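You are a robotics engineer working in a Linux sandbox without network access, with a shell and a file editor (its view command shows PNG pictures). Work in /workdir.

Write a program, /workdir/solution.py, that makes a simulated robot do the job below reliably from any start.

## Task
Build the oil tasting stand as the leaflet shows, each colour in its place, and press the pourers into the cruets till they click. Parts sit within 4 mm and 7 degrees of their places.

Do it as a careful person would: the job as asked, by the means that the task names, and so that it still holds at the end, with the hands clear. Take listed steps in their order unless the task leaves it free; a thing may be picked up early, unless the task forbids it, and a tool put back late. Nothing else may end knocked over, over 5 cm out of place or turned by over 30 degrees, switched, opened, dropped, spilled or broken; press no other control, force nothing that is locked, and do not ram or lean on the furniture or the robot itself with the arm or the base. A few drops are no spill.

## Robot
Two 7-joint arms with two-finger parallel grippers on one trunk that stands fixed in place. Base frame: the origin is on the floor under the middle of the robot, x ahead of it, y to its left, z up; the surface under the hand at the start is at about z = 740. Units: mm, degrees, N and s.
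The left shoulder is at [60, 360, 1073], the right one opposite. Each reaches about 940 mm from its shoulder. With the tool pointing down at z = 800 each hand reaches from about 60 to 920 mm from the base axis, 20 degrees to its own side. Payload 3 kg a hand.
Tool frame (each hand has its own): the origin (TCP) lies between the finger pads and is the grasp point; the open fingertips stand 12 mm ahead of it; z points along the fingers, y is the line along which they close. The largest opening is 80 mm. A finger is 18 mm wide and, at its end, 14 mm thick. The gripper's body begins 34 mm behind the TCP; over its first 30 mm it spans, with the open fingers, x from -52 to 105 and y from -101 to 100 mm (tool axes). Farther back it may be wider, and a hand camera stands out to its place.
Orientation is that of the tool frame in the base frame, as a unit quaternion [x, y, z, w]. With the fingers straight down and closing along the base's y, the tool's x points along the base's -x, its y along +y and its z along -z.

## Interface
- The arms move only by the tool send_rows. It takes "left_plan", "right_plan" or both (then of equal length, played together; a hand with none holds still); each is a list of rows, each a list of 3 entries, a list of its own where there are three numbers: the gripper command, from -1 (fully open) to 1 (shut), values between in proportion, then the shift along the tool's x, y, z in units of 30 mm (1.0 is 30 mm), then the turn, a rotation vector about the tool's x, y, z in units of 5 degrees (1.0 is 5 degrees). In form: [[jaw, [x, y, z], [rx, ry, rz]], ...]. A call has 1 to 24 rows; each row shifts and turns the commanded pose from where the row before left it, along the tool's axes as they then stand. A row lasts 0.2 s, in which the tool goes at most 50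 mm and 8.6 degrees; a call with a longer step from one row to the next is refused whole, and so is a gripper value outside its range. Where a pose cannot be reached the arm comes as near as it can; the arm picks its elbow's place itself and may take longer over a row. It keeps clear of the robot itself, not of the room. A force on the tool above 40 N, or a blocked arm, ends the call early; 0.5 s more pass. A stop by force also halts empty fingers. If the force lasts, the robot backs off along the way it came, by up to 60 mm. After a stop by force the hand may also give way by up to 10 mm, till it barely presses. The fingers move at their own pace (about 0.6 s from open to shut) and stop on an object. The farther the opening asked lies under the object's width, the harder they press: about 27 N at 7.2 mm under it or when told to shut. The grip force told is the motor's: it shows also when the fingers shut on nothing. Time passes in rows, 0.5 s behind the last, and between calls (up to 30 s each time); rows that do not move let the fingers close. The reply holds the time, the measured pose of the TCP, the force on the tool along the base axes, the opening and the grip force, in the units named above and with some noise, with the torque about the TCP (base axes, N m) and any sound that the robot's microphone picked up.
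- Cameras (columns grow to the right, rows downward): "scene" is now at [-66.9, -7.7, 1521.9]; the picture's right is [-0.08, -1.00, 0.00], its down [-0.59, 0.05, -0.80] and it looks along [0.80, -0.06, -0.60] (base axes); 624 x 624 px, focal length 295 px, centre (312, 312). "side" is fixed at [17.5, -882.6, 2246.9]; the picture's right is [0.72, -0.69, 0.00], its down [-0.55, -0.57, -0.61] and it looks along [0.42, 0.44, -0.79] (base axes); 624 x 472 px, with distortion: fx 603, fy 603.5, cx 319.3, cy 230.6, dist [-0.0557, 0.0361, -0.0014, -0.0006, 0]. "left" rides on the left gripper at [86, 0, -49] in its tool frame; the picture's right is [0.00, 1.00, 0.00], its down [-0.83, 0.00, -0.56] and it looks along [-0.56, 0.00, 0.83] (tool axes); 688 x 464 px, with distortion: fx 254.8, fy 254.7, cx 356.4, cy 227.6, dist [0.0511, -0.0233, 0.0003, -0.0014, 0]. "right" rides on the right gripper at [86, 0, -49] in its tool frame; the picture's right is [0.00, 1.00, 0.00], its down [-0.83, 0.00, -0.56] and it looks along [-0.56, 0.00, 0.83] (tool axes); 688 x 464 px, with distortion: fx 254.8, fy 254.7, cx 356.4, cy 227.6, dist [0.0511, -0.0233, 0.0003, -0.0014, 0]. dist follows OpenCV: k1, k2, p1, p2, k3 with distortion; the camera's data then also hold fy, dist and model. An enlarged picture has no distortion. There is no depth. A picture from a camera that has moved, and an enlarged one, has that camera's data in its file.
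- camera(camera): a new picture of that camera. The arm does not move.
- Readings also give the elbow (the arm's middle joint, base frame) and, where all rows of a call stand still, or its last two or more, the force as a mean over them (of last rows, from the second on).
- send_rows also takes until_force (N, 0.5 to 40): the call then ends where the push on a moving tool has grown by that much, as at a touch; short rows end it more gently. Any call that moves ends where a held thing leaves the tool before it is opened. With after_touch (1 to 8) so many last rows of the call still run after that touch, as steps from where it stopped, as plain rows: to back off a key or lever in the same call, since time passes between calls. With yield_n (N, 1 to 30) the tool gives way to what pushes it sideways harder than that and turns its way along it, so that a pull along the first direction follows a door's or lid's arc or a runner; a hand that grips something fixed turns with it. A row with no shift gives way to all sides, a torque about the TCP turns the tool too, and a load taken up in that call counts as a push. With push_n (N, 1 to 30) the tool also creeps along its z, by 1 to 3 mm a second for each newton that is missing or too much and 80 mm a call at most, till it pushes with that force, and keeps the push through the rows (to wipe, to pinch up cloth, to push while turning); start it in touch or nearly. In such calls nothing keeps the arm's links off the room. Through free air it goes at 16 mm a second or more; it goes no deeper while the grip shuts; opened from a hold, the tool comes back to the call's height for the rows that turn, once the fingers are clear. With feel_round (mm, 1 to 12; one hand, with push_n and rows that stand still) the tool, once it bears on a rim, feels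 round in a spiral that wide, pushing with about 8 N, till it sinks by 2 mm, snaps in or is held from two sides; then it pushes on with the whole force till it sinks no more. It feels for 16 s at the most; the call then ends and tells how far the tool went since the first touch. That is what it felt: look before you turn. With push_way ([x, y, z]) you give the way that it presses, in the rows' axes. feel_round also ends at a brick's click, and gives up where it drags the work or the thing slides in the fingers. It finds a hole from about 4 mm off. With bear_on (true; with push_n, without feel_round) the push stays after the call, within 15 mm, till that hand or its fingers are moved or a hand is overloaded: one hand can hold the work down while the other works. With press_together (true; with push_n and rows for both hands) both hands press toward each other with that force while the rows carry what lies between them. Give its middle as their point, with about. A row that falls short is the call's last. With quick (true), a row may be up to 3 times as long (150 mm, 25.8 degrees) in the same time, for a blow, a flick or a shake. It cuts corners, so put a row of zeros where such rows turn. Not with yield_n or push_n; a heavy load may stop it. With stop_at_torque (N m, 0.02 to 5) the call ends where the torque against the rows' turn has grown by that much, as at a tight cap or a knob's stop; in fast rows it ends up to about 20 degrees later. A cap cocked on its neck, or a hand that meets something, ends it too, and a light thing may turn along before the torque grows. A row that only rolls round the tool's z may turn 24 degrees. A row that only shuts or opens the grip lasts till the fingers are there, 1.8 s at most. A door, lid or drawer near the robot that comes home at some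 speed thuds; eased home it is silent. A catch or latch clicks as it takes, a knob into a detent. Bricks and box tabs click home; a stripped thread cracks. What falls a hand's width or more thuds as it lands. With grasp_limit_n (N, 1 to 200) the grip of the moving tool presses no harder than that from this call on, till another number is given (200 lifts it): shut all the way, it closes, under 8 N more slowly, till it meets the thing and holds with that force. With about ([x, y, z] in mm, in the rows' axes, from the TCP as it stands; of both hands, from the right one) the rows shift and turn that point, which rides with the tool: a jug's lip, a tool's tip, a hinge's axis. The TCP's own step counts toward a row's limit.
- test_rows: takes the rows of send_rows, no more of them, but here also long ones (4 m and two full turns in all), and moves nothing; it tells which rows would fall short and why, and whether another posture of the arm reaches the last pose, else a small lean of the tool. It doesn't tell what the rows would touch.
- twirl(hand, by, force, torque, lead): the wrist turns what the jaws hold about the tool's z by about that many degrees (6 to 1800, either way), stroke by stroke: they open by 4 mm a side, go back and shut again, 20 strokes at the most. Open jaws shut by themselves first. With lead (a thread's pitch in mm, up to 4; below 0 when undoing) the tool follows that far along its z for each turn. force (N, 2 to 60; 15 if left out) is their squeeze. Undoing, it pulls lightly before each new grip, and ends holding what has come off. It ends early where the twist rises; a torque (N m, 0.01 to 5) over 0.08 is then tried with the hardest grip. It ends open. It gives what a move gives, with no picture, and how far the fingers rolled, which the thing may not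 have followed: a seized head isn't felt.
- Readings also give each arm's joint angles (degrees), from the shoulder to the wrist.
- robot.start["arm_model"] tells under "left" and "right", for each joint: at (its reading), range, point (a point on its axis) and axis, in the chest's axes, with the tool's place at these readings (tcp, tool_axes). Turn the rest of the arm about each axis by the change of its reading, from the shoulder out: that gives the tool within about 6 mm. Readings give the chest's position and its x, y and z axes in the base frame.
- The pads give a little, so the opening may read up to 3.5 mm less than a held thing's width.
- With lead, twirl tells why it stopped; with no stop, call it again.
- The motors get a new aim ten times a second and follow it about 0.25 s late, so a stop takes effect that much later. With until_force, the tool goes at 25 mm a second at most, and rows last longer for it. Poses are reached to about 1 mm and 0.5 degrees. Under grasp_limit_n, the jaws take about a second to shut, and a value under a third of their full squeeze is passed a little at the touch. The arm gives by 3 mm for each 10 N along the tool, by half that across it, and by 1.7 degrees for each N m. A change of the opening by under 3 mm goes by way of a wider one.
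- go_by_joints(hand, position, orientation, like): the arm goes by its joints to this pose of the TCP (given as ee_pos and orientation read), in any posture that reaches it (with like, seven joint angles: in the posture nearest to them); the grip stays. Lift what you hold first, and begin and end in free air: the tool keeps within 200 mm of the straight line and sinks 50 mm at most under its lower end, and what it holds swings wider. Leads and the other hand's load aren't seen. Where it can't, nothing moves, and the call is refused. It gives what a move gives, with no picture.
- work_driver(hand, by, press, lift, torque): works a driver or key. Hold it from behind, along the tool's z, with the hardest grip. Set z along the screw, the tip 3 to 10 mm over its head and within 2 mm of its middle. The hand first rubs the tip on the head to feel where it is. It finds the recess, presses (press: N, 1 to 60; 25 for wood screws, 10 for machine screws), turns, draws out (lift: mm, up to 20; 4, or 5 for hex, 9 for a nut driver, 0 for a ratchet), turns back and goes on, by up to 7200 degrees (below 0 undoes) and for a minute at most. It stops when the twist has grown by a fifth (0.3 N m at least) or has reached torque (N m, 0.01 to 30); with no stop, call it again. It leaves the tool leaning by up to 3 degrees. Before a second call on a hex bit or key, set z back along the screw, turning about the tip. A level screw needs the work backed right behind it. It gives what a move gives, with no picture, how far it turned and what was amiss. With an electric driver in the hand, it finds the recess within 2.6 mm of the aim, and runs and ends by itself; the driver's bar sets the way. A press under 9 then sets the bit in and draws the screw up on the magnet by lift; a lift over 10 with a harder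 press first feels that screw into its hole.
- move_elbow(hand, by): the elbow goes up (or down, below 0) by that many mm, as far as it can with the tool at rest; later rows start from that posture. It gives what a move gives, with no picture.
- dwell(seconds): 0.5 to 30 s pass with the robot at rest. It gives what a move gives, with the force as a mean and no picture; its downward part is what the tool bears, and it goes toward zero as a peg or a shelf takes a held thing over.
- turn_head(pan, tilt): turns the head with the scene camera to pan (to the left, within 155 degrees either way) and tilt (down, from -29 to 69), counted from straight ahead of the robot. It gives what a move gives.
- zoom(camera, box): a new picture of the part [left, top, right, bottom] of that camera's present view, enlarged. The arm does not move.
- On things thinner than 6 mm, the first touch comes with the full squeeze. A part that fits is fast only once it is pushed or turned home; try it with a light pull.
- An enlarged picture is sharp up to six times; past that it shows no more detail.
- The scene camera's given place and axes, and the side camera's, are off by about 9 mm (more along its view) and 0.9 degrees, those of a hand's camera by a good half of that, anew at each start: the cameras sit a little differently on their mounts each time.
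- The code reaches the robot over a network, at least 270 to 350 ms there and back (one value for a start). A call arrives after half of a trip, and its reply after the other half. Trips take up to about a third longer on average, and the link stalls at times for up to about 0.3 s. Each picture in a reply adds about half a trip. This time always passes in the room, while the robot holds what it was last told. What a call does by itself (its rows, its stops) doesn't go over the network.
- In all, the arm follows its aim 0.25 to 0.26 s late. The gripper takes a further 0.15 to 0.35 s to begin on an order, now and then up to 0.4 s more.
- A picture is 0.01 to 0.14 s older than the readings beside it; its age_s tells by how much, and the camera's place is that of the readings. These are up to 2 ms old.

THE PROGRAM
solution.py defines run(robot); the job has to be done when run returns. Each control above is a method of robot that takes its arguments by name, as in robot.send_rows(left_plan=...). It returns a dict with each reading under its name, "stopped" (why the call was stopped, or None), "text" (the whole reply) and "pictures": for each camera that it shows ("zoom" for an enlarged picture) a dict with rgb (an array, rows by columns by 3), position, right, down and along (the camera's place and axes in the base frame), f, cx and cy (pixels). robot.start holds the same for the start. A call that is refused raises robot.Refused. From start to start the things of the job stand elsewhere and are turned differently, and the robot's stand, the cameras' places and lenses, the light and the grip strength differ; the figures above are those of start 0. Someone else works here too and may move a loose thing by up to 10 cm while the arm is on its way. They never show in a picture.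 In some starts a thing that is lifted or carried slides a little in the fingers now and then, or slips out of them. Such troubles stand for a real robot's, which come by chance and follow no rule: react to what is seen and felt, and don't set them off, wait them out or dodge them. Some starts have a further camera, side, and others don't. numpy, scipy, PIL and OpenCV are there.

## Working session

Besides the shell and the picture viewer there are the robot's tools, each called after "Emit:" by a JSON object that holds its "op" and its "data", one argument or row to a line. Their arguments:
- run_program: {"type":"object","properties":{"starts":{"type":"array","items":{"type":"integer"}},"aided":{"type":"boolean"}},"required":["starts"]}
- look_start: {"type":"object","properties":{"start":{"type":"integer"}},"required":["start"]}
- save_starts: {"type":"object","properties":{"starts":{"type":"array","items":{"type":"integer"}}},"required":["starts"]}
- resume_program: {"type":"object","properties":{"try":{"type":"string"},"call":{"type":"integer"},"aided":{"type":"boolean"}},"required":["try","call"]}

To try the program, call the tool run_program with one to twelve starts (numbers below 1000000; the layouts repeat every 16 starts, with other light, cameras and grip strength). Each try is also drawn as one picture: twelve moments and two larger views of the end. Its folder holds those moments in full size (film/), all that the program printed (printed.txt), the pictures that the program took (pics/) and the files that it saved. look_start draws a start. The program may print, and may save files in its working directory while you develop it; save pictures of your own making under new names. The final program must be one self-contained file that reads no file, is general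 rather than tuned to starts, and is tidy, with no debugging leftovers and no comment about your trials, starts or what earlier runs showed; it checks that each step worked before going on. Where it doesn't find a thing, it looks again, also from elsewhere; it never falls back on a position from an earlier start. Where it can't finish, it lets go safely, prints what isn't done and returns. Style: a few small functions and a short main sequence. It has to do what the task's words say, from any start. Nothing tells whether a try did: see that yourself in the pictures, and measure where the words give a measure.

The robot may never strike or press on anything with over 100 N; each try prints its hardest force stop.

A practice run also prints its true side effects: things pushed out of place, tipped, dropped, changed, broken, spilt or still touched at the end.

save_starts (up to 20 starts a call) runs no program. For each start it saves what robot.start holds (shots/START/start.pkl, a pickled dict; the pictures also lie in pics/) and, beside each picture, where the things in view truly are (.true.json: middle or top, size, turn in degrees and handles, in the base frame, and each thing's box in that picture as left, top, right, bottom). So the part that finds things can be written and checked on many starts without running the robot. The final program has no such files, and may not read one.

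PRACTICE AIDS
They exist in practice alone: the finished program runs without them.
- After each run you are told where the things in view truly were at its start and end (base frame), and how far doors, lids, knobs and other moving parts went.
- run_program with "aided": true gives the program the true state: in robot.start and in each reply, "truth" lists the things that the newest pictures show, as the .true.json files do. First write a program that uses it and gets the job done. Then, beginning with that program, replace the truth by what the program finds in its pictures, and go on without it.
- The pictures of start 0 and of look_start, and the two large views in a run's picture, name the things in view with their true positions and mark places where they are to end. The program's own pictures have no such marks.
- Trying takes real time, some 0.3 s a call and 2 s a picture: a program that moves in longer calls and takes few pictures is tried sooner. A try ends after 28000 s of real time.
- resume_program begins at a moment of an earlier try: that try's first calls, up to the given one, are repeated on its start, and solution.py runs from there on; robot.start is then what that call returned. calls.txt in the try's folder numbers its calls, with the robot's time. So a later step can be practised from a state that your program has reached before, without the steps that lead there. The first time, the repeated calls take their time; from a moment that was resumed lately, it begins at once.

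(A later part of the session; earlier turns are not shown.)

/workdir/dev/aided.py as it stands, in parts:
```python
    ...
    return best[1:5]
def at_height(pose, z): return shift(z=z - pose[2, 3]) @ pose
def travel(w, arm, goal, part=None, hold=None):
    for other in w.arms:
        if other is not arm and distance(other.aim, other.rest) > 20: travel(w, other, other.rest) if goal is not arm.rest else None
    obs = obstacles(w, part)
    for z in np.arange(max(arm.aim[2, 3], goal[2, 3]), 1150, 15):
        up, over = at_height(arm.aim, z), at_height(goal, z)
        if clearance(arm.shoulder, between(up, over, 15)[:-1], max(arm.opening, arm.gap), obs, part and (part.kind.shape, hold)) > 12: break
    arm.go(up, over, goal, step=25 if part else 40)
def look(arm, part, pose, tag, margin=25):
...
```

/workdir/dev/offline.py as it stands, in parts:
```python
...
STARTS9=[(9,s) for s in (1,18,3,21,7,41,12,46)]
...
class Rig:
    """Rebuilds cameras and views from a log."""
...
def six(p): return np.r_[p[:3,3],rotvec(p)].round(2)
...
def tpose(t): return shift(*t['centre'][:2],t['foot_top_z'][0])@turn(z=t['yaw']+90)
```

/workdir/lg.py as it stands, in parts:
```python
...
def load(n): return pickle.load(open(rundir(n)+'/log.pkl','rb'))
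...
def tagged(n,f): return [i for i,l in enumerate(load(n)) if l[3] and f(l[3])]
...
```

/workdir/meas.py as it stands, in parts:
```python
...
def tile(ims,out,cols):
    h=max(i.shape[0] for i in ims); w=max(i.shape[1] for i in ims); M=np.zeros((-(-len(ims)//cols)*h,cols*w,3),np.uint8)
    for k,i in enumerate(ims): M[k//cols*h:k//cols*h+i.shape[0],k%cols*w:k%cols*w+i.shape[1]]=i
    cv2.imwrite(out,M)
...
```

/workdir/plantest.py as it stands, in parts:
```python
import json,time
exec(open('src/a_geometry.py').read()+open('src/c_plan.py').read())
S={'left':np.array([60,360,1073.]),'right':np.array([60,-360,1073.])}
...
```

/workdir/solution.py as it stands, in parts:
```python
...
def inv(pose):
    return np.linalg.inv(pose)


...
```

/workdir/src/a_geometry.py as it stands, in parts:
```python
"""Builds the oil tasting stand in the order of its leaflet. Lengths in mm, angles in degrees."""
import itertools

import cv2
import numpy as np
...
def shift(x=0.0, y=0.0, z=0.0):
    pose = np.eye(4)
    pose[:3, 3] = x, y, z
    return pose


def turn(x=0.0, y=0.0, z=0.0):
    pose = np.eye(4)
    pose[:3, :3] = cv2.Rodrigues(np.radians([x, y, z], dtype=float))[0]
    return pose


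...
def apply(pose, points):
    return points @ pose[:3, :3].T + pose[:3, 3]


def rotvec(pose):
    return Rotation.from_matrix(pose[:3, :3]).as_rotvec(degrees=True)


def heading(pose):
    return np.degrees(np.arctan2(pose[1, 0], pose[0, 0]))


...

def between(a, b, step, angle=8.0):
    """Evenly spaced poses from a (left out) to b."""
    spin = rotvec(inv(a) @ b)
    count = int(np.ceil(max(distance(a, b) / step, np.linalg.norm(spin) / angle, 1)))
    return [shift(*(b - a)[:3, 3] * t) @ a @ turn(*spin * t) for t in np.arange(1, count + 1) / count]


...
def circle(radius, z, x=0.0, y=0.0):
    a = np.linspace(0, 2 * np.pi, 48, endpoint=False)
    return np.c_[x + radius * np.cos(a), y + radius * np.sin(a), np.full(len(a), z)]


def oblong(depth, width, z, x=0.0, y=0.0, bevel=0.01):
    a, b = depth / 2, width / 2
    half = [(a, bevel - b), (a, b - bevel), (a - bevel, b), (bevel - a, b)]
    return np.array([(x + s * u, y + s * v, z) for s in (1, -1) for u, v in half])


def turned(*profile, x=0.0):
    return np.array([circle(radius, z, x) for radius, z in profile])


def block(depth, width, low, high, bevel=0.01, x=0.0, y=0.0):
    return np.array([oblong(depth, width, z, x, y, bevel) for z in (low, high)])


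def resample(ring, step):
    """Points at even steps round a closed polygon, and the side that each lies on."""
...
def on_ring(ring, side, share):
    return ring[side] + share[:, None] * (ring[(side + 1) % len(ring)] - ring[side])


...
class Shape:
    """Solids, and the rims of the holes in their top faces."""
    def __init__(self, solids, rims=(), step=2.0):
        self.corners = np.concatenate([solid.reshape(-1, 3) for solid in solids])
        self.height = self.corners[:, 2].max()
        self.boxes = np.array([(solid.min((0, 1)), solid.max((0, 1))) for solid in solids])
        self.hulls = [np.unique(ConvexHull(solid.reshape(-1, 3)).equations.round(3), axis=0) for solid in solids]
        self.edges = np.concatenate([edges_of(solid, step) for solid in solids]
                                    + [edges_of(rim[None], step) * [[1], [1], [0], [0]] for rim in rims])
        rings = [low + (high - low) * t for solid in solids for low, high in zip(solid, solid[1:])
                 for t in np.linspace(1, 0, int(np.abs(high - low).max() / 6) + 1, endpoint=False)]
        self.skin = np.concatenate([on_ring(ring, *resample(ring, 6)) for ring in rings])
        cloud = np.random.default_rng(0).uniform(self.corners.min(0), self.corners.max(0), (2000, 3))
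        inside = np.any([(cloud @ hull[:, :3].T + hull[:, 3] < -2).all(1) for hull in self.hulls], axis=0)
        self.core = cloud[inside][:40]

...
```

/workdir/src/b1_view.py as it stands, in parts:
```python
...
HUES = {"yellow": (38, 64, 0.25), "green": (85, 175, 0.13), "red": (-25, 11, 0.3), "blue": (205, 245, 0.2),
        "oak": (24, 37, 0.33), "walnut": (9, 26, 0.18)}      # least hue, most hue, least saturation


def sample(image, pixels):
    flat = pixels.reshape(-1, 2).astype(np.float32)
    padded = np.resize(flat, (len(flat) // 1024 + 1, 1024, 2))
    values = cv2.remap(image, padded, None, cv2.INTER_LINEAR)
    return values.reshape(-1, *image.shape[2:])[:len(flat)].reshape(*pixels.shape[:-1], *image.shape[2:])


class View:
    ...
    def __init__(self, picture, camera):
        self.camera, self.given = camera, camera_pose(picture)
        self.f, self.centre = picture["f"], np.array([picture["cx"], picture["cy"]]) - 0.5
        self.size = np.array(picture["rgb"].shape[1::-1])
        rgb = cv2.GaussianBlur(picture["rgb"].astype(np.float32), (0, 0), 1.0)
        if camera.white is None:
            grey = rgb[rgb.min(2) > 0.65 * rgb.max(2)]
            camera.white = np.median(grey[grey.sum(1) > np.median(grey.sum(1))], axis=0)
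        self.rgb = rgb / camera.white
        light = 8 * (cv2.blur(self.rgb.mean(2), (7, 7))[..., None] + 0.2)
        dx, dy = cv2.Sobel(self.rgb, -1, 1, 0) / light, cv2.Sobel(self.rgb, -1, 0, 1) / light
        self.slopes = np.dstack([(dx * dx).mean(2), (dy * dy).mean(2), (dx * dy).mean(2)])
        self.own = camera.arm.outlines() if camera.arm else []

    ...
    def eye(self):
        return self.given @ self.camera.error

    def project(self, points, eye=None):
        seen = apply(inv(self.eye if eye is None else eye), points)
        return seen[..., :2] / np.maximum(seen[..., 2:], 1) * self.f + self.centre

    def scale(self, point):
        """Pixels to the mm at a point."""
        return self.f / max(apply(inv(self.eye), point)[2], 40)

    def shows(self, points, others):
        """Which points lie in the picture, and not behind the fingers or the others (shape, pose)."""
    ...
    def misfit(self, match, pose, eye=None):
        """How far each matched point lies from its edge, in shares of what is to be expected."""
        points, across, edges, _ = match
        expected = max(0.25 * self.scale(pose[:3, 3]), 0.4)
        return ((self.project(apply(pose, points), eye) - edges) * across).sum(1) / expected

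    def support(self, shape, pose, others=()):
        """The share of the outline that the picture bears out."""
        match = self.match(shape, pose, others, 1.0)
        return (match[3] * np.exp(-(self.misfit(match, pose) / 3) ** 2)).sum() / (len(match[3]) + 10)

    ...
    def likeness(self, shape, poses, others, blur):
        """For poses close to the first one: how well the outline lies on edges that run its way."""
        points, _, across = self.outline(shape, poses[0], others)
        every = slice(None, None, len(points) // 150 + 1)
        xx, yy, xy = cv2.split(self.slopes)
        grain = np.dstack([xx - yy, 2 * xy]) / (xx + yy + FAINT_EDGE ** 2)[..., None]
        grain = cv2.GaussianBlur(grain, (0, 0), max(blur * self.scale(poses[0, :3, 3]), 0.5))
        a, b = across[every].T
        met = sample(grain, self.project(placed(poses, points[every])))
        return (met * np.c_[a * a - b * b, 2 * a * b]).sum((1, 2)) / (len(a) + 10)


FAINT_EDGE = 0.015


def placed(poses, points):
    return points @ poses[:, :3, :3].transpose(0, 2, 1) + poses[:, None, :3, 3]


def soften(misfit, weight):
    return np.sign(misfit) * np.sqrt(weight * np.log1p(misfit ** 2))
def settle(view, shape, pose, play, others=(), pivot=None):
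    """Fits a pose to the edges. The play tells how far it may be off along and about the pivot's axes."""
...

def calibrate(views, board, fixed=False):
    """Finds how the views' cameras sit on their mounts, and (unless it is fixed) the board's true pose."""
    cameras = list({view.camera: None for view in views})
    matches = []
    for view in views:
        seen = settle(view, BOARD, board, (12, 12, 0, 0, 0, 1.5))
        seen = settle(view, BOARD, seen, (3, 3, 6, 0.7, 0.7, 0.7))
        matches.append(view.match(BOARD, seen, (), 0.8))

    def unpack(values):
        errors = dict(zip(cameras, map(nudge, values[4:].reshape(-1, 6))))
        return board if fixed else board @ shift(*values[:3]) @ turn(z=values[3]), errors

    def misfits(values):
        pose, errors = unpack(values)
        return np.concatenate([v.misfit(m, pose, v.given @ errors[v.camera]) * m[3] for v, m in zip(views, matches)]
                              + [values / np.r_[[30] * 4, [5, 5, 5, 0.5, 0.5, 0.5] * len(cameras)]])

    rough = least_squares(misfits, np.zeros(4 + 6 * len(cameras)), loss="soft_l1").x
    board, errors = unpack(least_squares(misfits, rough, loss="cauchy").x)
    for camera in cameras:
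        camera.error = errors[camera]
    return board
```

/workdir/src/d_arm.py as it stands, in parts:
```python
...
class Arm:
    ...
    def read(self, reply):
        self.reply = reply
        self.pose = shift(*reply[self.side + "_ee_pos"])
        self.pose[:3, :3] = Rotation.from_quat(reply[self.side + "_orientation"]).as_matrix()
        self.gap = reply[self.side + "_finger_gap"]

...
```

```bash
cd /workdir && cat > dev/t_track.py <<'E'
from offline import *
def meas(r,s):
    p=shift(*r[s+'_ee_pos']); p[:3,:3]=Rotation.from_quat(r[s+'_orientation']).as_matrix(); return p
for n,last in (((9,1),60),(7,75)):
    L=load(n); cmd={s:meas(L[0][2],s) for s in('left','right')}
    for i,(c,kw,r,tag) in enumerate(L[:last]):
        if c!='send_rows': continue
        s='left' if 'left_plan' in kw else 'right'
        for j,t,w in kw[s+'_plan']: cmd[s]=cmd[s]@shift(*np.array(t)*30)@turn(*np.array(w)*5)
        m=meas(r,s)
        if r['stopped']:
            if 'line' in r['stopped']: cmd[s][2,3]=m[2,3]
            else: cmd[s]=m
        if s=='right' and i>20: print(i,len(kw[s+'_plan']),[k for k in kw if 'plan' not in k],(m-cmd[s])[:3,3].round(1),rotvec(m@inv(cmd[s])).round(1),(r['stopped'] or '')[-40:])
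E
python3 dev/t_track.py
```

```text
28 11 [] [-2.5 -1.1 -0.7] [-0.1 -0.1  0. ] 
29 2 [] [-2.4 -1.4 -0.5] [-0.1 -0.1  0. ] 
30 2 [] [-1.4 -0.2 -0.4] [-0.3 -0.3  0. ] 
32 9 [] [-1.  -1.5  0.8] [-0.1  0.1  0. ] 
33 2 [] [-1.  -1.6  0.9] [-0.1  0.1  0. ] 
34 2 [] [-0.9 -0.3  0.9] [-0.1  0.3  0. ] 
36 6 [] [-0.5 -0.6  2. ] [ 0.1 -0.1 -0. ] 
37 2 [] [-0.5 -0.7  1.9] [ 0.1  0.1 -0.1] 
38 2 [] [-0.1 -0.6  2. ] [ 0.3  0.1 -0.1] 
40 14 [] [ 1.1 -3.2  1. ] [-0.   0.1 -0.1] 
41 2 [] [ 1.1 -2.7  1.1] [-0.   0.1 -0.1] 
42 2 [] [ 0.7 -1.6  0.9] [-0.1  0.  -0.1] 
44 6 [] [-3.6 -3.   2.4] [0.3 0.1 0.1] 
45 2 [] [-3.4 -3.   2.2] [0.2 0.1 0.1] 
46 2 [] [-2.  -2.2  1.4] [-0.1  0.1  0.2] 
47 2 [] [-2.1 -2.3  1.4] [-0.1  0.1  0.2] 
48 2 [] [-1.8 -0.7  0.9] [ 0.1  0.1 -0.1] 
49 2 [] [-1.8 -0.7  0.9] [ 0.1  0.1 -0.1] 
25 17 [] [ 0.8 -0.8 -0.4] [0.2 0.2 0.1] 
27 12 [] [-0.7  1.6 -2. ] [0.1 0.2 0.1] 
28 2 [] [-0.7  1.6 -1.8] [0.1 0.2 0.1] 
29 2 [] [-0.5  1.3 -2.7] [ 0.1 -0.2 -0.2] 
31 16 [] [ 0.7 -0.1 -0. ] [ 0.2 -0.  -0. ] 
32 2 [] [ 0.8 -0.1 -0. ] [ 0.2 -0.  -0. ] 
33 2 [] [1.3 0.6 0.4] [ 0.3 -0.2 -0.2] 
35 18 [] [ 0.7  2.3 -2.9] [-0.1 -0.   0.2] 
36 2 [] [ 0.6  2.4 -2.8] [-0. -0.  0.] 
37 2 [] [ 0.1  1.4 -2.4] [ 0.2 -0.2  0.2] 
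39 8 ['until_force'] [-1.2  1.8 -1.4] [ 0.2 -0.2  0.2] 
40 1 [] [-1.3  1.4 -1.3] [ 0.2 -0.2  0.2] 
42 5 [] [-0.1  1.  -1.9] [ 0.2 -0.2  0.1] 
43 2 [] [-0.1  1.1 -2. ] [ 0.2 -0.2  0.2] 
44 2 [] [ 0.1  0.7 -0.6] [ 0.2  0.1 -0. ] 
46 24 [] [ 3.  1. -1.] [ 0.3 -0.2 -0.4] 
47 4 [] [ 2.   2.7 -1.8] [ 0.4 -0.1 -0.2] 
48 2 [] [ 2.   2.7 -1.7] [ 0.4 -0.1 -0.2] 
49 2 [] [ 2.8  1.5 -0.4] [ 0.1  0.  -0.2] 
50 2 [] [ 2.7  1.6 -0.5] [ 0.1  0.  -0.2] 
51 2 [] [ 2.4  0.6 -0.6] [-0.1  0.1 -0.1] 
53 7 ['until_force'] [1.4 1.  0. ] [-0.1  0.1 -0.1] row's line, as far along as the tool got
55 1 [] [ 1.   0.9 -0.2] [ 0.3  0.  -0. ] 
56 5 [] [ 0.6 -0.5  1.1] [ 0.3  0.  -0. ] 
57 2 [] [ 0.6 -0.5  1. ] [ 0.3  0.  -0. ] 
58 2 [] [ 0.1 -0.  -0.3] [ 0.2 -0.1 -0. ] 
60 19 [] [-0.1 -0.3 -2.1] [-0.1 -0.  -0.1] 
62 7 ['until_force'] [ 0.3  1.1 -2.3] [-0.1 -0.  -0.1] 
63 1 [] [-0.4  0.9 -1.6] [ 0.3 -0.  -0. ] 
65 5 [] [-0.6  0.  -1.2] [ 0.2 -0.  -0. ] 
67 24 [] [0.5 1.7 1.2] [ 0.2  0.  -0. ] 
68 2 [] [0.5 1.6 1.3] [ 0.2  0.  -0. ] 
69 2 [] [0.4 2.7 0.7] [ 0.1  0.  -0.1] 
71 7 ['until_force'] [1.4 0.9 0. ] [ 0.1  0.  -0.1] row's line, as far along as the tool got
72 3 ['push_n', 'push_way', 'feel_round'] [0. 0. 0.] [ 0. -0.  0.] e commanded pose is now the measured one
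74 1 [] [ 0.1 -0.1 -0. ] [ 0. -0.  0.] 
```

```bash
cd /workdir && python3 - <<'E'
s=open('src/a_geometry.py').read()
s=s.replace("import itertools\n","import itertools\nfrom collections import namedtuple\n")
s=s.replace('''def between(a, b''','''def at_height(pose, z):
    return shift(z=z - pose[2, 3]) @ pose


def upright(pose):
    return shift(*pose[:3, 3]) @ turn(z=heading(pose))


def between(a, b''')
s=s.replace('''        self.skin = np.concatenate([on_ring(ring, *resample(ring, 6)) for ring in rings])
''','''        self.skin = np.concatenate([on_ring(ring, *resample(ring, 6)) for ring in rings])
''')
a=s.index('LANES = ')
s=s[:a]+'''# ---------------------------------------------------------------- the kit

LANES = (102, 34, -34, -102)                # left to right, on the board
BOARD_TOP, SEAT_DEPTH = 24.0, 14.0
SEAT = BOARD_TOP - SEAT_DEPTH
BOARD = Shape([block(188, 360, 2, BOARD_TOP)],
              [oblong(7.2, 45.2, BOARD_TOP, -80, y) for y in LANES]
              + [circle(24.9, BOARD_TOP, -34, y) for y in LANES]
              + [oblong(25, 25, BOARD_TOP, 36, y) for y in (156, -156)] + [oblong(14.8, 25, BOARD_TOP, 79)], 4.0)
TILE = Shape([block(6, 43.1, 0, 40)])
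DISH = Shape([turned((22.7, 0), (24.2, 1.5), (24.2, 28.3), (22.9, 29.4))], [circle(20.7, 29.4)])
POST = Shape([block(24, 24, 0, 64, 0.5), turned((4, 64), (4, 81), (2.8, 83.5), (1, 84.5))])
RAIL = Shape([block(57.2, 344, 0, 10)],
             [circle(23.3, 10, 0, y) for y in LANES] + [circle(4.8, 10, 0, y) for y in (156, -156)], 4.0)
CRUET = Shape([turned((20.7, 0), (21.7, 1), (21.7, 75), (19.6, 84.5), (12, 96)), turned((12, 96), (12, 115))],
              [circle(6.8, 115)])
POURER = Shape([turned((6, -13), (6, 0)), turned((11.1, 0), (11.1, 12.3)), turned((4.2, 12.3), (2.1, 44))], step=1.5)
SIGN = Shape([block(14, 24, 0, 177, 0.8), block(8, 130, 177, 221)], step=3.0)
# The leaflet leans back; its origin is under the middle of the row of discs in its plan of the stand.
LEAFLET = Shape([np.array([oblong(4, 424, 0, -15, 101), oblong(4, 424, 264, 135, 101)])], step=50.0)
DISC_HEIGHT, DISC_SIZE, DISC_PITCH = 30.8, 17.0, 25.1

# A grip: the point that the fingertips' lowest edge comes to, the thing's width there, the opening on the way,
# the ways that the hand may face and pitch, how much is against it, and how far the hand may lean to reach.
Grip = namedtuple("Grip", "at width opening azimuths pitches cost lean", defaults=(0, 0))
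# A kind of part: its colour (None: that of its lane), the height at which it stands ready, in what rack, turned
# how (None: it is round), its grips, its seats on the board, and how far it goes in after the first touch.
Kind = namedtuple("Kind", "name shape colour stands rack yaws grips seats entry")
ANY_WAY, PITCHES = range(-180, 180, 15), range(0, 60, 5)


def seats(x, ys, z):
    return [shift(x, y, z) for y in ys]


BASE = Kind("board", BOARD, "walnut", 0, None, range(-21, 22, 3), [], [], 0)
TILES = Kind("tile", TILE, None, 5, Shape([block(54, 58, -5, 12)]), range(-45, 46, 15),
             [Grip((0, 0, 18), 44, 58, [0], PITCHES), Grip((0, 0, 26), 44, 54, [0], PITCHES, 2)],
             seats(-80, LANES, SEAT), SEAT_DEPTH)
DISHES = Kind("dish", DISH, None, 0, None, None, [Grip((0, 0, 16.5), 47, 66, ANY_WAY, PITCHES)],
              seats(-34, LANES, SEAT), SEAT_DEPTH)
POSTS = Kind("post", POST, "oak", 0, None, range(-45, 45, 10),
             [Grip((0, 0, 42), 24, 44, [0, 90, -90], PITCHES), Grip((0, 0, 67), 8, 28, ANY_WAY, PITCHES, 4)],
             seats(36, (156, -156), SEAT), SEAT_DEPTH)
RAILS = Kind("rail", RAIL, "oak", 12, None, range(-16, 17, 2),
             [Grip((0, 0, 2.5), 22, 44, [0], PITCHES), Grip((0, -68, 2.5), 22, 44, [0], PITCHES, 4)],
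             seats(36, [0], SEAT + 65), 20)
CRUETS = Kind("cruet", CRUET, None, 0, None, None, [Grip((0, 0, 96), 24, 46, ANY_WAY, PITCHES)],
              seats(36, LANES, BOARD_TOP), 61)
POURERS = Kind("pourer", POURER, "steel", 18, Shape([block(36, 36, -18, 0)]), None,
               [Grip((0, 0, 2.5), 22, 40, ANY_WAY, PITCHES)], seats(36, LANES, BOARD_TOP + 115), 13)
SIGNS = Kind("sign", SIGN, "oak", 5, Shape([block(44, 54, -5, 20)]), range(-45, 46, 15),
             [Grip((0, side * 10, 188), 8, 34, [side * 90], range(-25, 10, 5), tip, tip)
              for side in (1, -1) for tip in (0, 2, 3, 4)], seats(79, [0], SEAT), SEAT_DEPTH)
STEPS = TILES, DISHES, POSTS, RAILS, CRUETS, POURERS, SIGNS
'''
open('src/a_geometry.py','w').write(s)

s=open('src/b1_view.py').read()
s=s.replace('''        self.own = camera''','''        xx, yy, xy = cv2.split(self.slopes)
        self.grain = {0: np.dstack([xx - yy, 2 * xy]) / (xx + yy + FAINT_EDGE ** 2)[..., None]}
        self.own = camera''')
s=s.replace('''        xx, yy, xy = cv2.split(self.slopes)
        grain = np.dstack([xx - yy, 2 * xy]) / (xx + yy + FAINT_EDGE ** 2)[..., None]
        grain = cv2.GaussianBlur(grain, (0, 0), max(blur * self.scale(poses[0, :3, 3]), 0.5))
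        a, b = across[every].T
        met = sample(grain, self.project(placed(poses, points[every])))
''','''        sigma = np.ceil(2 * blur * self.scale(poses[0, :3, 3])) / 2
        if sigma not in self.grain:
            self.grain[sigma] = cv2.GaussianBlur(self.grain[0], (0, 0), sigma)
        a, b = across[every].T
        met = sample(self.grain[sigma], self.project(placed(poses, points[every])))
''')
s=s.replace('''

FAINT_EDGE = 0.015


def placed(poses, points):
    return points @ poses[:, :3, :3].transpose(0, 2, 1) + poses[:, None, :3, 3]
''','''

def placed(poses, points):
    return points @ poses[:, :3, :3].transpose(0, 2, 1) + poses[:, None, :3, 3]
''').replace('''least saturation
''','''least saturation
FAINT_EDGE = 0.015
TABLE = np.array([(x, y) for x in range(480, 1040, 3) for y in range(-640, 640, 3)], float)
''')
a=s.index('def calibrate')
s=s[:a]+'''def find(view, kind, colour, table, others=()):
    """How plainly the picture shows a thing of this kind standing among the others, and its pose."""
    mask = view.mask(colour)
    for shape, pose in others:
        if shape is not BOARD:
            for corners in np.array_split(apply(pose, shape.corners), 2 if shape is SIGN else 1):
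                cv2.fillConvexPoly(mask, cv2.convexHull(view.project(corners).astype(np.int32)), 0)
    spots = np.c_[TABLE, np.full(len(TABLE), table + kind.stands)]
    spots = spots[sample(cv2.dilate(mask, np.ones((7, 7))), view.project(spots + kind.shape.core.mean(0))) > 0]
    guesses = []
    for yaw in kind.yaws or [0]:
        poses = np.tile(turn(z=yaw), (len(spots), 1, 1))
        poses[:, :3, 3] = spots
        cover = sample(mask, view.project(placed(poses, kind.shape.core))).mean(1)
        poses, cover = poses[cover > 0.2], cover[cover > 0.2]
        patches = (poses[:, :2, 3] // 60) @ (100, 1)
        for patch in np.unique(patches):
            near = poses[patches == patch]
            scores = view.likeness(kind.shape, near, racked(kind, near[0]), 1.2) * cover[patches == patch] ** 0.5
            guesses.append((scores.max(), near[scores.argmax()]))
    found = [(0.0, None)]
    for _, pose in sorted(guesses, key=lambda guess: -guess[0])[:4]:
        beside = [*others, *racked(kind, pose)]
        pose = settle(view, kind.shape, pose, (3, 3, 0, 0, 0, kind.yaws.step / 2 if kind.yaws else 0), beside)
        shown = view.shows(apply(pose, kind.shape.core), beside)
        cover = sample(mask, view.project(apply(pose, kind.shape.core[shown]))).sum() / (shown.sum() + 4)
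        found.append((view.support(kind.shape, pose, beside) * min(cover / 0.5, 1), pose))
    return max(found, key=lambda one: one[0])


def racked(kind, pose):
    return [(kind.rack, pose)] if kind.rack else []


def calibrate(sightings):
    """From views of the board, each with its rough pose: its true pose, and how the cameras sit on their mounts."""
    cameras = list({view.camera: None for view, _ in sightings})
    matches = [(view, view.match(BOARD, settle(view, BOARD, seen, (4, 4, 6, 0.7, 0.7, 0.7)), (), 0.8))
               for view, seen in sightings]
    spreads = np.array([(5, 5, 5, 0.5, 0.5, 0.5) if camera.arm else (9, 9, 12, 0.9, 0.9, 0.9) for camera in cameras])

    def unpack(values):
        board = sightings[-1][1] @ shift(*values[:3]) @ turn(z=values[3])
        return board, dict(zip(cameras, map(nudge, values[4:].reshape(-1, 6) * spreads)))

    def misfits(values):
        board, errors = unpack(values)
        return np.concatenate([view.misfit(match, board, view.given @ errors[view.camera]) * match[3]
                               for view, match in matches] + [values[4:]])

    rough = least_squares(misfits, np.zeros(4 + spreads.size), loss="soft_l1").x
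    board, errors = unpack(least_squares(misfits, rough, loss="cauchy").x)
    for camera in cameras:
        camera.error = errors[camera]
    return board


def read_leaflet(view, table):
    """The colours from left to right in the leaflet's plan, and the leaflet's pose; None if the plan is not seen."""
    discs, dark = [], (view.rgb.max(2) < 0.75).astype(np.float32)
    for colour in ("yellow", "green", "red", "blue"):
        _, _, boxes, middles = cv2.connectedComponentsWithStats(view.mask(colour).astype(np.uint8))
        discs.append([])
        for (*_, width, height, area), middle in zip(boxes[1:], middles[1:]):
            ray = view.eye[:3, :3] @ np.r_[(middle - view.centre) / view.f, 1]
            place = view.eye[:3, 3] + ray * (table + DISC_HEIGHT - view.eye[2, 3]) / ray[2]
            size = DISC_SIZE * view.scale(place)
            rim = sample(dark, middle + circle(0.75 * size, 0)[:, :2]).mean()
            if 0.7 < width / size < 1.35 and area > 0.65 * width * height > 0.3 * size ** 2 and rim > 0.7:
                discs[-1].append((colour, place))
    for row in itertools.product(*discs):
        colours, places = zip(*sorted(row, key=lambda disc: -disc[1][1]))
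        across = (places[0] - places[3]) / 3
        if abs(np.linalg.norm(across) - DISC_PITCH) < 2 and np.abs(np.diff(places, axis=0) + across).max() < 3:
            middle = np.mean(places, axis=0)
            return colours, shift(*middle[:2], table) @ turn(z=np.degrees(np.arctan2(-across[0], across[1])))
    return None
'''
open('src/b1_view.py','w').write(s)
E
cat >> dev/offline.py <<'E'
COL=dict(lemon='yellow',basil='green',chilli='red',garlic='blue')
def calibrated(n,scene_idx=None):
    r=Rig(n); S=[r.view(i) for i in tagged(n,lambda t:t['tag']=='survey')[:4]]
    q,b=find(S[0],BASE,'walnut',740); out=[q]
    q,b=find(S[2],BASE,'walnut',740); out.append(q); sights=[(S[2],b)]
    for i in tagged(n,lambda t:t['tag']=='board'):
        v=r.view(i); q,b=find(v,BASE,'walnut',740); sights.append((v,b)); out.append(q)
    r.board=calibrate(sights); r.S=S; r.q=np.array(out); r.sights=sights
    return r
E
cat > dev/t_survey.py <<'E'
from offline import *
for n in STARTS9[int(sys.argv[1])::2]:
    t0=time.time(); r=calibrated(n); b=r.board; table=b[2,3]; T=r.L[0][2]['truth']+[t for l in r.L for t in l[2].get('truth',[])]
    print(n,six(b),r.q,np.array([v.support(BOARD,b) for v,_ in r.sights]),round(time.time()-t0))
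    lf=[read_leaflet(v,table) for v in r.S[1:]]; print('   leaflet',[l and (l[0],six(l[1])[[0,1,5]]) for l in lf])
    others=[(BOARD,b)]; line=''; t0=time.time()
    for kind in(RAILS,SIGNS,CRUETS,DISHES,POSTS,TILES,POURERS):
        for k in range(len(kind.seats)+(kind in(POSTS,POURERS))):
            c=kind.colour or list(COL.values())[k]
            res=sorted((find(v,kind,c,table,others) for v in r.S[1:]),key=lambda x:-x[0]); q,p=res[0]
            if k==len(kind.seats): line+=f' [extra {q:.2f}]'; continue
            if p is None: line+=f' {kind.name} NONE'; continue
            tr=[tpose(t) for t in T if t['name'].endswith(kind.name) and COL.get(t['name'].split()[0],c)==c] or [shift(x,190,758) for x in(610,666.7,723.3,780)]
            e=min(np.linalg.norm((t-p)[:2,3]) for t in tr)
            false=max([x[0] for x in res if x[1] is not None and min(np.linalg.norm((t-x[1])[:2,3]) for t in tr)>12],default=0)
            line+=f' {kind.name[:3]} {q:.2f}/{false:.2f} {e:.0f};'; others.append((kind.shape,p))
    print('  ',line,round(time.time()-t0),flush=True)
E
export OMP_NUM_THREADS=1 OPENBLAS_NUM_THREADS=1; (python3 dev/t_survey.py 0 > v/o0.txt 2>&1 & python3 dev/t_survey.py 1 > v/o1.txt 2>&1; wait); cat v/o0.txt v/o1.txt
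```

```text
(9, 1) [718.47 -50.31 738.68   0.     0.     0.1 ] [0.84 0.79 0.48 0.46 0.47 0.84 0.46 0.31] [0.88 0.87 0.93 0.84 0.87 0.92 0.84] 16
   leaflet [(('yellow', 'green', 'red', 'blue'), array([ 991.12, -239.33,    6.18])), (('yellow', 'green', 'red', 'blue'), array([ 990.94, -239.4 ,    6.2 ])), None]
    rai 0.79/0.22 0; sig 0.65/0.12 1; cru 0.60/0.24 2; cru 0.45/0.29 1; cru 0.44/0.28 1; cru 0.46/0.21 1; dis 0.63/0.00 2; dis 0.68/0.00 3; dis 0.60/0.15 3; dis 0.62/0.13 2; pos 0.75/0.00 1; pos 0.69/0.05 2; [extra 0.17] til 0.64/0.24 1; til 0.65/0.24 1; til 0.68/0.24 1; til 0.65/0.17 1; pou 0.66/0.31 2; pou 0.66/0.31 1; pou 0.65/0.31 2; pou 0.60/0.31 3; [extra 0.31] 19
(9, 3) [718.33 -50.21 739.01   0.     0.    -0.03] [0.65 0.51 0.75 0.66 0.5  0.66 0.45 0.35] [0.89 0.87 0.9  0.83 0.86 0.91 0.81] 17
   leaflet [None, (('yellow', 'green', 'red', 'blue'), array([1024.79, -109.19,    7.61])), None]
    rai 0.82/0.24 1; sig 0.70/0.20 1; cru 0.57/0.30 1; cru 0.53/0.25 1; cru 0.59/0.26 1; cru 0.51/0.29 1; dis 0.64/0.08 1; dis 0.64/0.10 1; dis 0.69/0.18 1; dis 0.64/0.18 1; pos 0.86/0.00 1; pos 0.74/0.05 2; [extra 0.23] til 0.63/0.29 1; til 0.65/0.22 1; til 0.65/0.29 1; til 0.66/0.39 1; pou 0.72/0.34 0; pou 0.70/0.34 1; pou 0.68/0.34 2; pou 0.59/0.34 3; [extra 0.34] 21
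(9, 7) [719.3  -50.36 738.5    0.     0.     0.03] [0.73 0.49 0.41 0.49 0.47 0.48 0.49 0.66] [0.86 0.87 0.91 0.82 0.84 0.88 0.8 ] 16
   leaflet [None, (('yellow', 'green', 'red', 'blue'), array([1027.53,  -36.84,    9.44])), None]
    rai 0.83/0.49 1; sig 0.72/0.15 0; cru 0.60/0.28 2; cru 0.49/0.39 1; cru 0.25/0.25 783; cru 0.58/0.21 1; dis 0.68/0.09 2; dis 0.70/0.12 2; dis 0.32/0.32 760; dis 0.66/0.11 2; pos 0.79/0.00 2; pos 0.78/0.21 2; [extra 0.23] til 0.64/0.27 1; til 0.65/0.22 0; til 0.64/0.46 1; til 0.65/0.22 1; pou 0.70/0.29 0; pou 0.69/0.29 1; pou 0.53/0.29 1; pou 0.29/0.29 834; [extra 0.27] 22
(9, 12) [719.48 -50.58 737.98   0.     0.     0.06] [0.86 0.86 0.87 0.56 0.39 0.51 0.48 0.51] [0.88 0.88 0.92 0.82 0.87 0.91 0.83] 16
   leaflet [(('yellow', 'green', 'red', 'blue'), array([1000.62, -245.76,    3.32])), (('yellow', 'green', 'red', 'blue'), array([1000.53, -245.87,    3.25])), None]
    rai 0.83/0.14 1; sig 0.66/0.18 1; cru 0.47/0.23 1; cru 0.43/0.43 21; cru 0.52/0.35 2; cru 0.54/0.18 0; dis 0.65/0.00 2; dis 0.65/0.15 3; dis 0.62/0.00 3; dis 0.62/0.13 3; pos 0.72/0.00 2; pos 0.70/0.00 3; [extra 0.22] til 0.64/0.27 1; til 0.65/0.25 2; til 0.65/0.24 1; til 0.64/0.20 1; pou 0.69/0.30 2; pou 0.60/0.30 1; pou 0.60/0.30 1; pou 0.59/0.30 1; [extra 0.30] 18
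(9, 18) [719.29 -50.85 738.37   0.     0.    -0.26] [0.74 0.62 0.82 0.76 0.63 0.48 0.45 0.36] [0.86 0.86 0.89 0.79 0.84 0.9  0.8 ] 16
   leaflet [None, (('yellow', 'green', 'red', 'blue'), array([996.05, -82.44,  -3.58])), None]
    rai 0.84/0.53 1; sig 0.66/0.17 2; cru 0.54/0.54 24; cru 0.52/0.29 3; cru 0.49/0.29 4; cru 0.53/0.30 2; dis 0.69/0.12 2; dis 0.64/0.09 2; dis 0.58/0.16 3; dis 0.62/0.21 1; pos 0.75/0.00 2; pos 0.74/0.23 3; [extra 0.23] til 0.64/0.28 2; til 0.64/0.22 1; til 0.65/0.25 1; til 0.66/0.28 2; pou 0.68/0.26 1; pou 0.68/0.26 1; pou 0.57/0.26 2; pou 0.56/0.26 2; [extra 0.28] 20
(9, 21) [718.77 -50.06 738.64   0.     0.     0.14] [0.74 0.58 0.55 0.47 0.4  0.73 0.49 0.4 ] [0.87 0.91 0.93 0.85 0.88 0.92 0.83] 16
   leaflet [(('yellow', 'green', 'red', 'blue'), array([ 976.85, -182.01,    0.8 ])), (('yellow', 'green', 'red', 'blue'), array([ 976.89, -182.02,    0.99])), None]
    rai 0.84/0.54 1; sig 0.75/0.21 1; cru 0.50/0.25 1; cru 0.51/0.21 1; cru 0.59/0.28 1; cru 0.52/0.21 1; dis 0.65/0.00 2; dis 0.64/0.00 2; dis 0.63/0.17 2; dis 0.65/0.13 2; pos 0.80/0.00 1; pos 0.80/0.06 2; [extra 0.24] til 0.64/0.30 1; til 0.66/0.23 0; til 0.66/0.25 1; til 0.66/0.24 0; pou 0.70/0.34 1; pou 0.67/0.34 2; pou 0.49/0.34 3; pou 0.34/0.34 533; [extra 0.31] 20
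(9, 41) [718.57 -50.28 738.54   0.     0.     0.1 ] [0.76 0.52 0.58 0.59 0.53 0.78 0.87 0.81] [0.89 0.88 0.92 0.83 0.88 0.93 0.85] 16
   leaflet [(('yellow', 'green', 'red', 'blue'), array([1017.31, -209.09,   11.08])), (('yellow', 'green', 'red', 'blue'), array([1017.24, -209.12,   11.32])), None]
    rai 0.84/0.53 1; sig 0.68/0.20 0; cru 0.55/0.25 2; cru 0.52/0.23 1; cru 0.56/0.27 2; cru 0.49/0.21 1; dis 0.73/0.00 2; dis 0.66/0.00 2; dis 0.57/0.15 2; dis 0.63/0.14 2; pos 0.77/0.00 2; pos 0.74/0.07 1; [extra 0.07] til 0.64/0.24 0; til 0.66/0.22 1; til 0.65/0.25 1; til 0.66/0.23 0; pou 0.66/0.24 1; pou 0.65/0.24 2; pou 0.62/0.24 2; pou 0.58/0.25 3; [extra 0.30] 18
(9, 46) [719.72 -50.59 738.08   0.     0.    -0.08] [0.85 0.8  0.7  0.84 0.73 0.61 0.62 0.53] [0.88 0.9  0.93 0.84 0.9  0.92 0.85] 15
   leaflet [None, (('yellow', 'green', 'red', 'blue'), array([ 974.86, -101.08,   -3.63])), None]
    rai 0.82/0.43 1; sig 0.66/0.18 1; cru 0.49/0.25 2; cru 0.47/0.36 3; cru 0.47/0.29 4; cru 0.44/0.29 2; dis 0.65/0.13 2; dis 0.65/0.09 2; dis 0.58/0.25 3; dis 0.61/0.15 3; pos 0.68/0.00 3; pos 0.68/0.15 3; [extra 0.23] til 0.64/0.28 1; til 0.65/0.20 1; til 0.67/0.37 0; til 0.64/0.25 1; pou 0.65/0.25 0; pou 0.65/0.25 1; pou 0.59/0.25 1; pou 0.53/0.25 1; [extra 0.30] 19
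```

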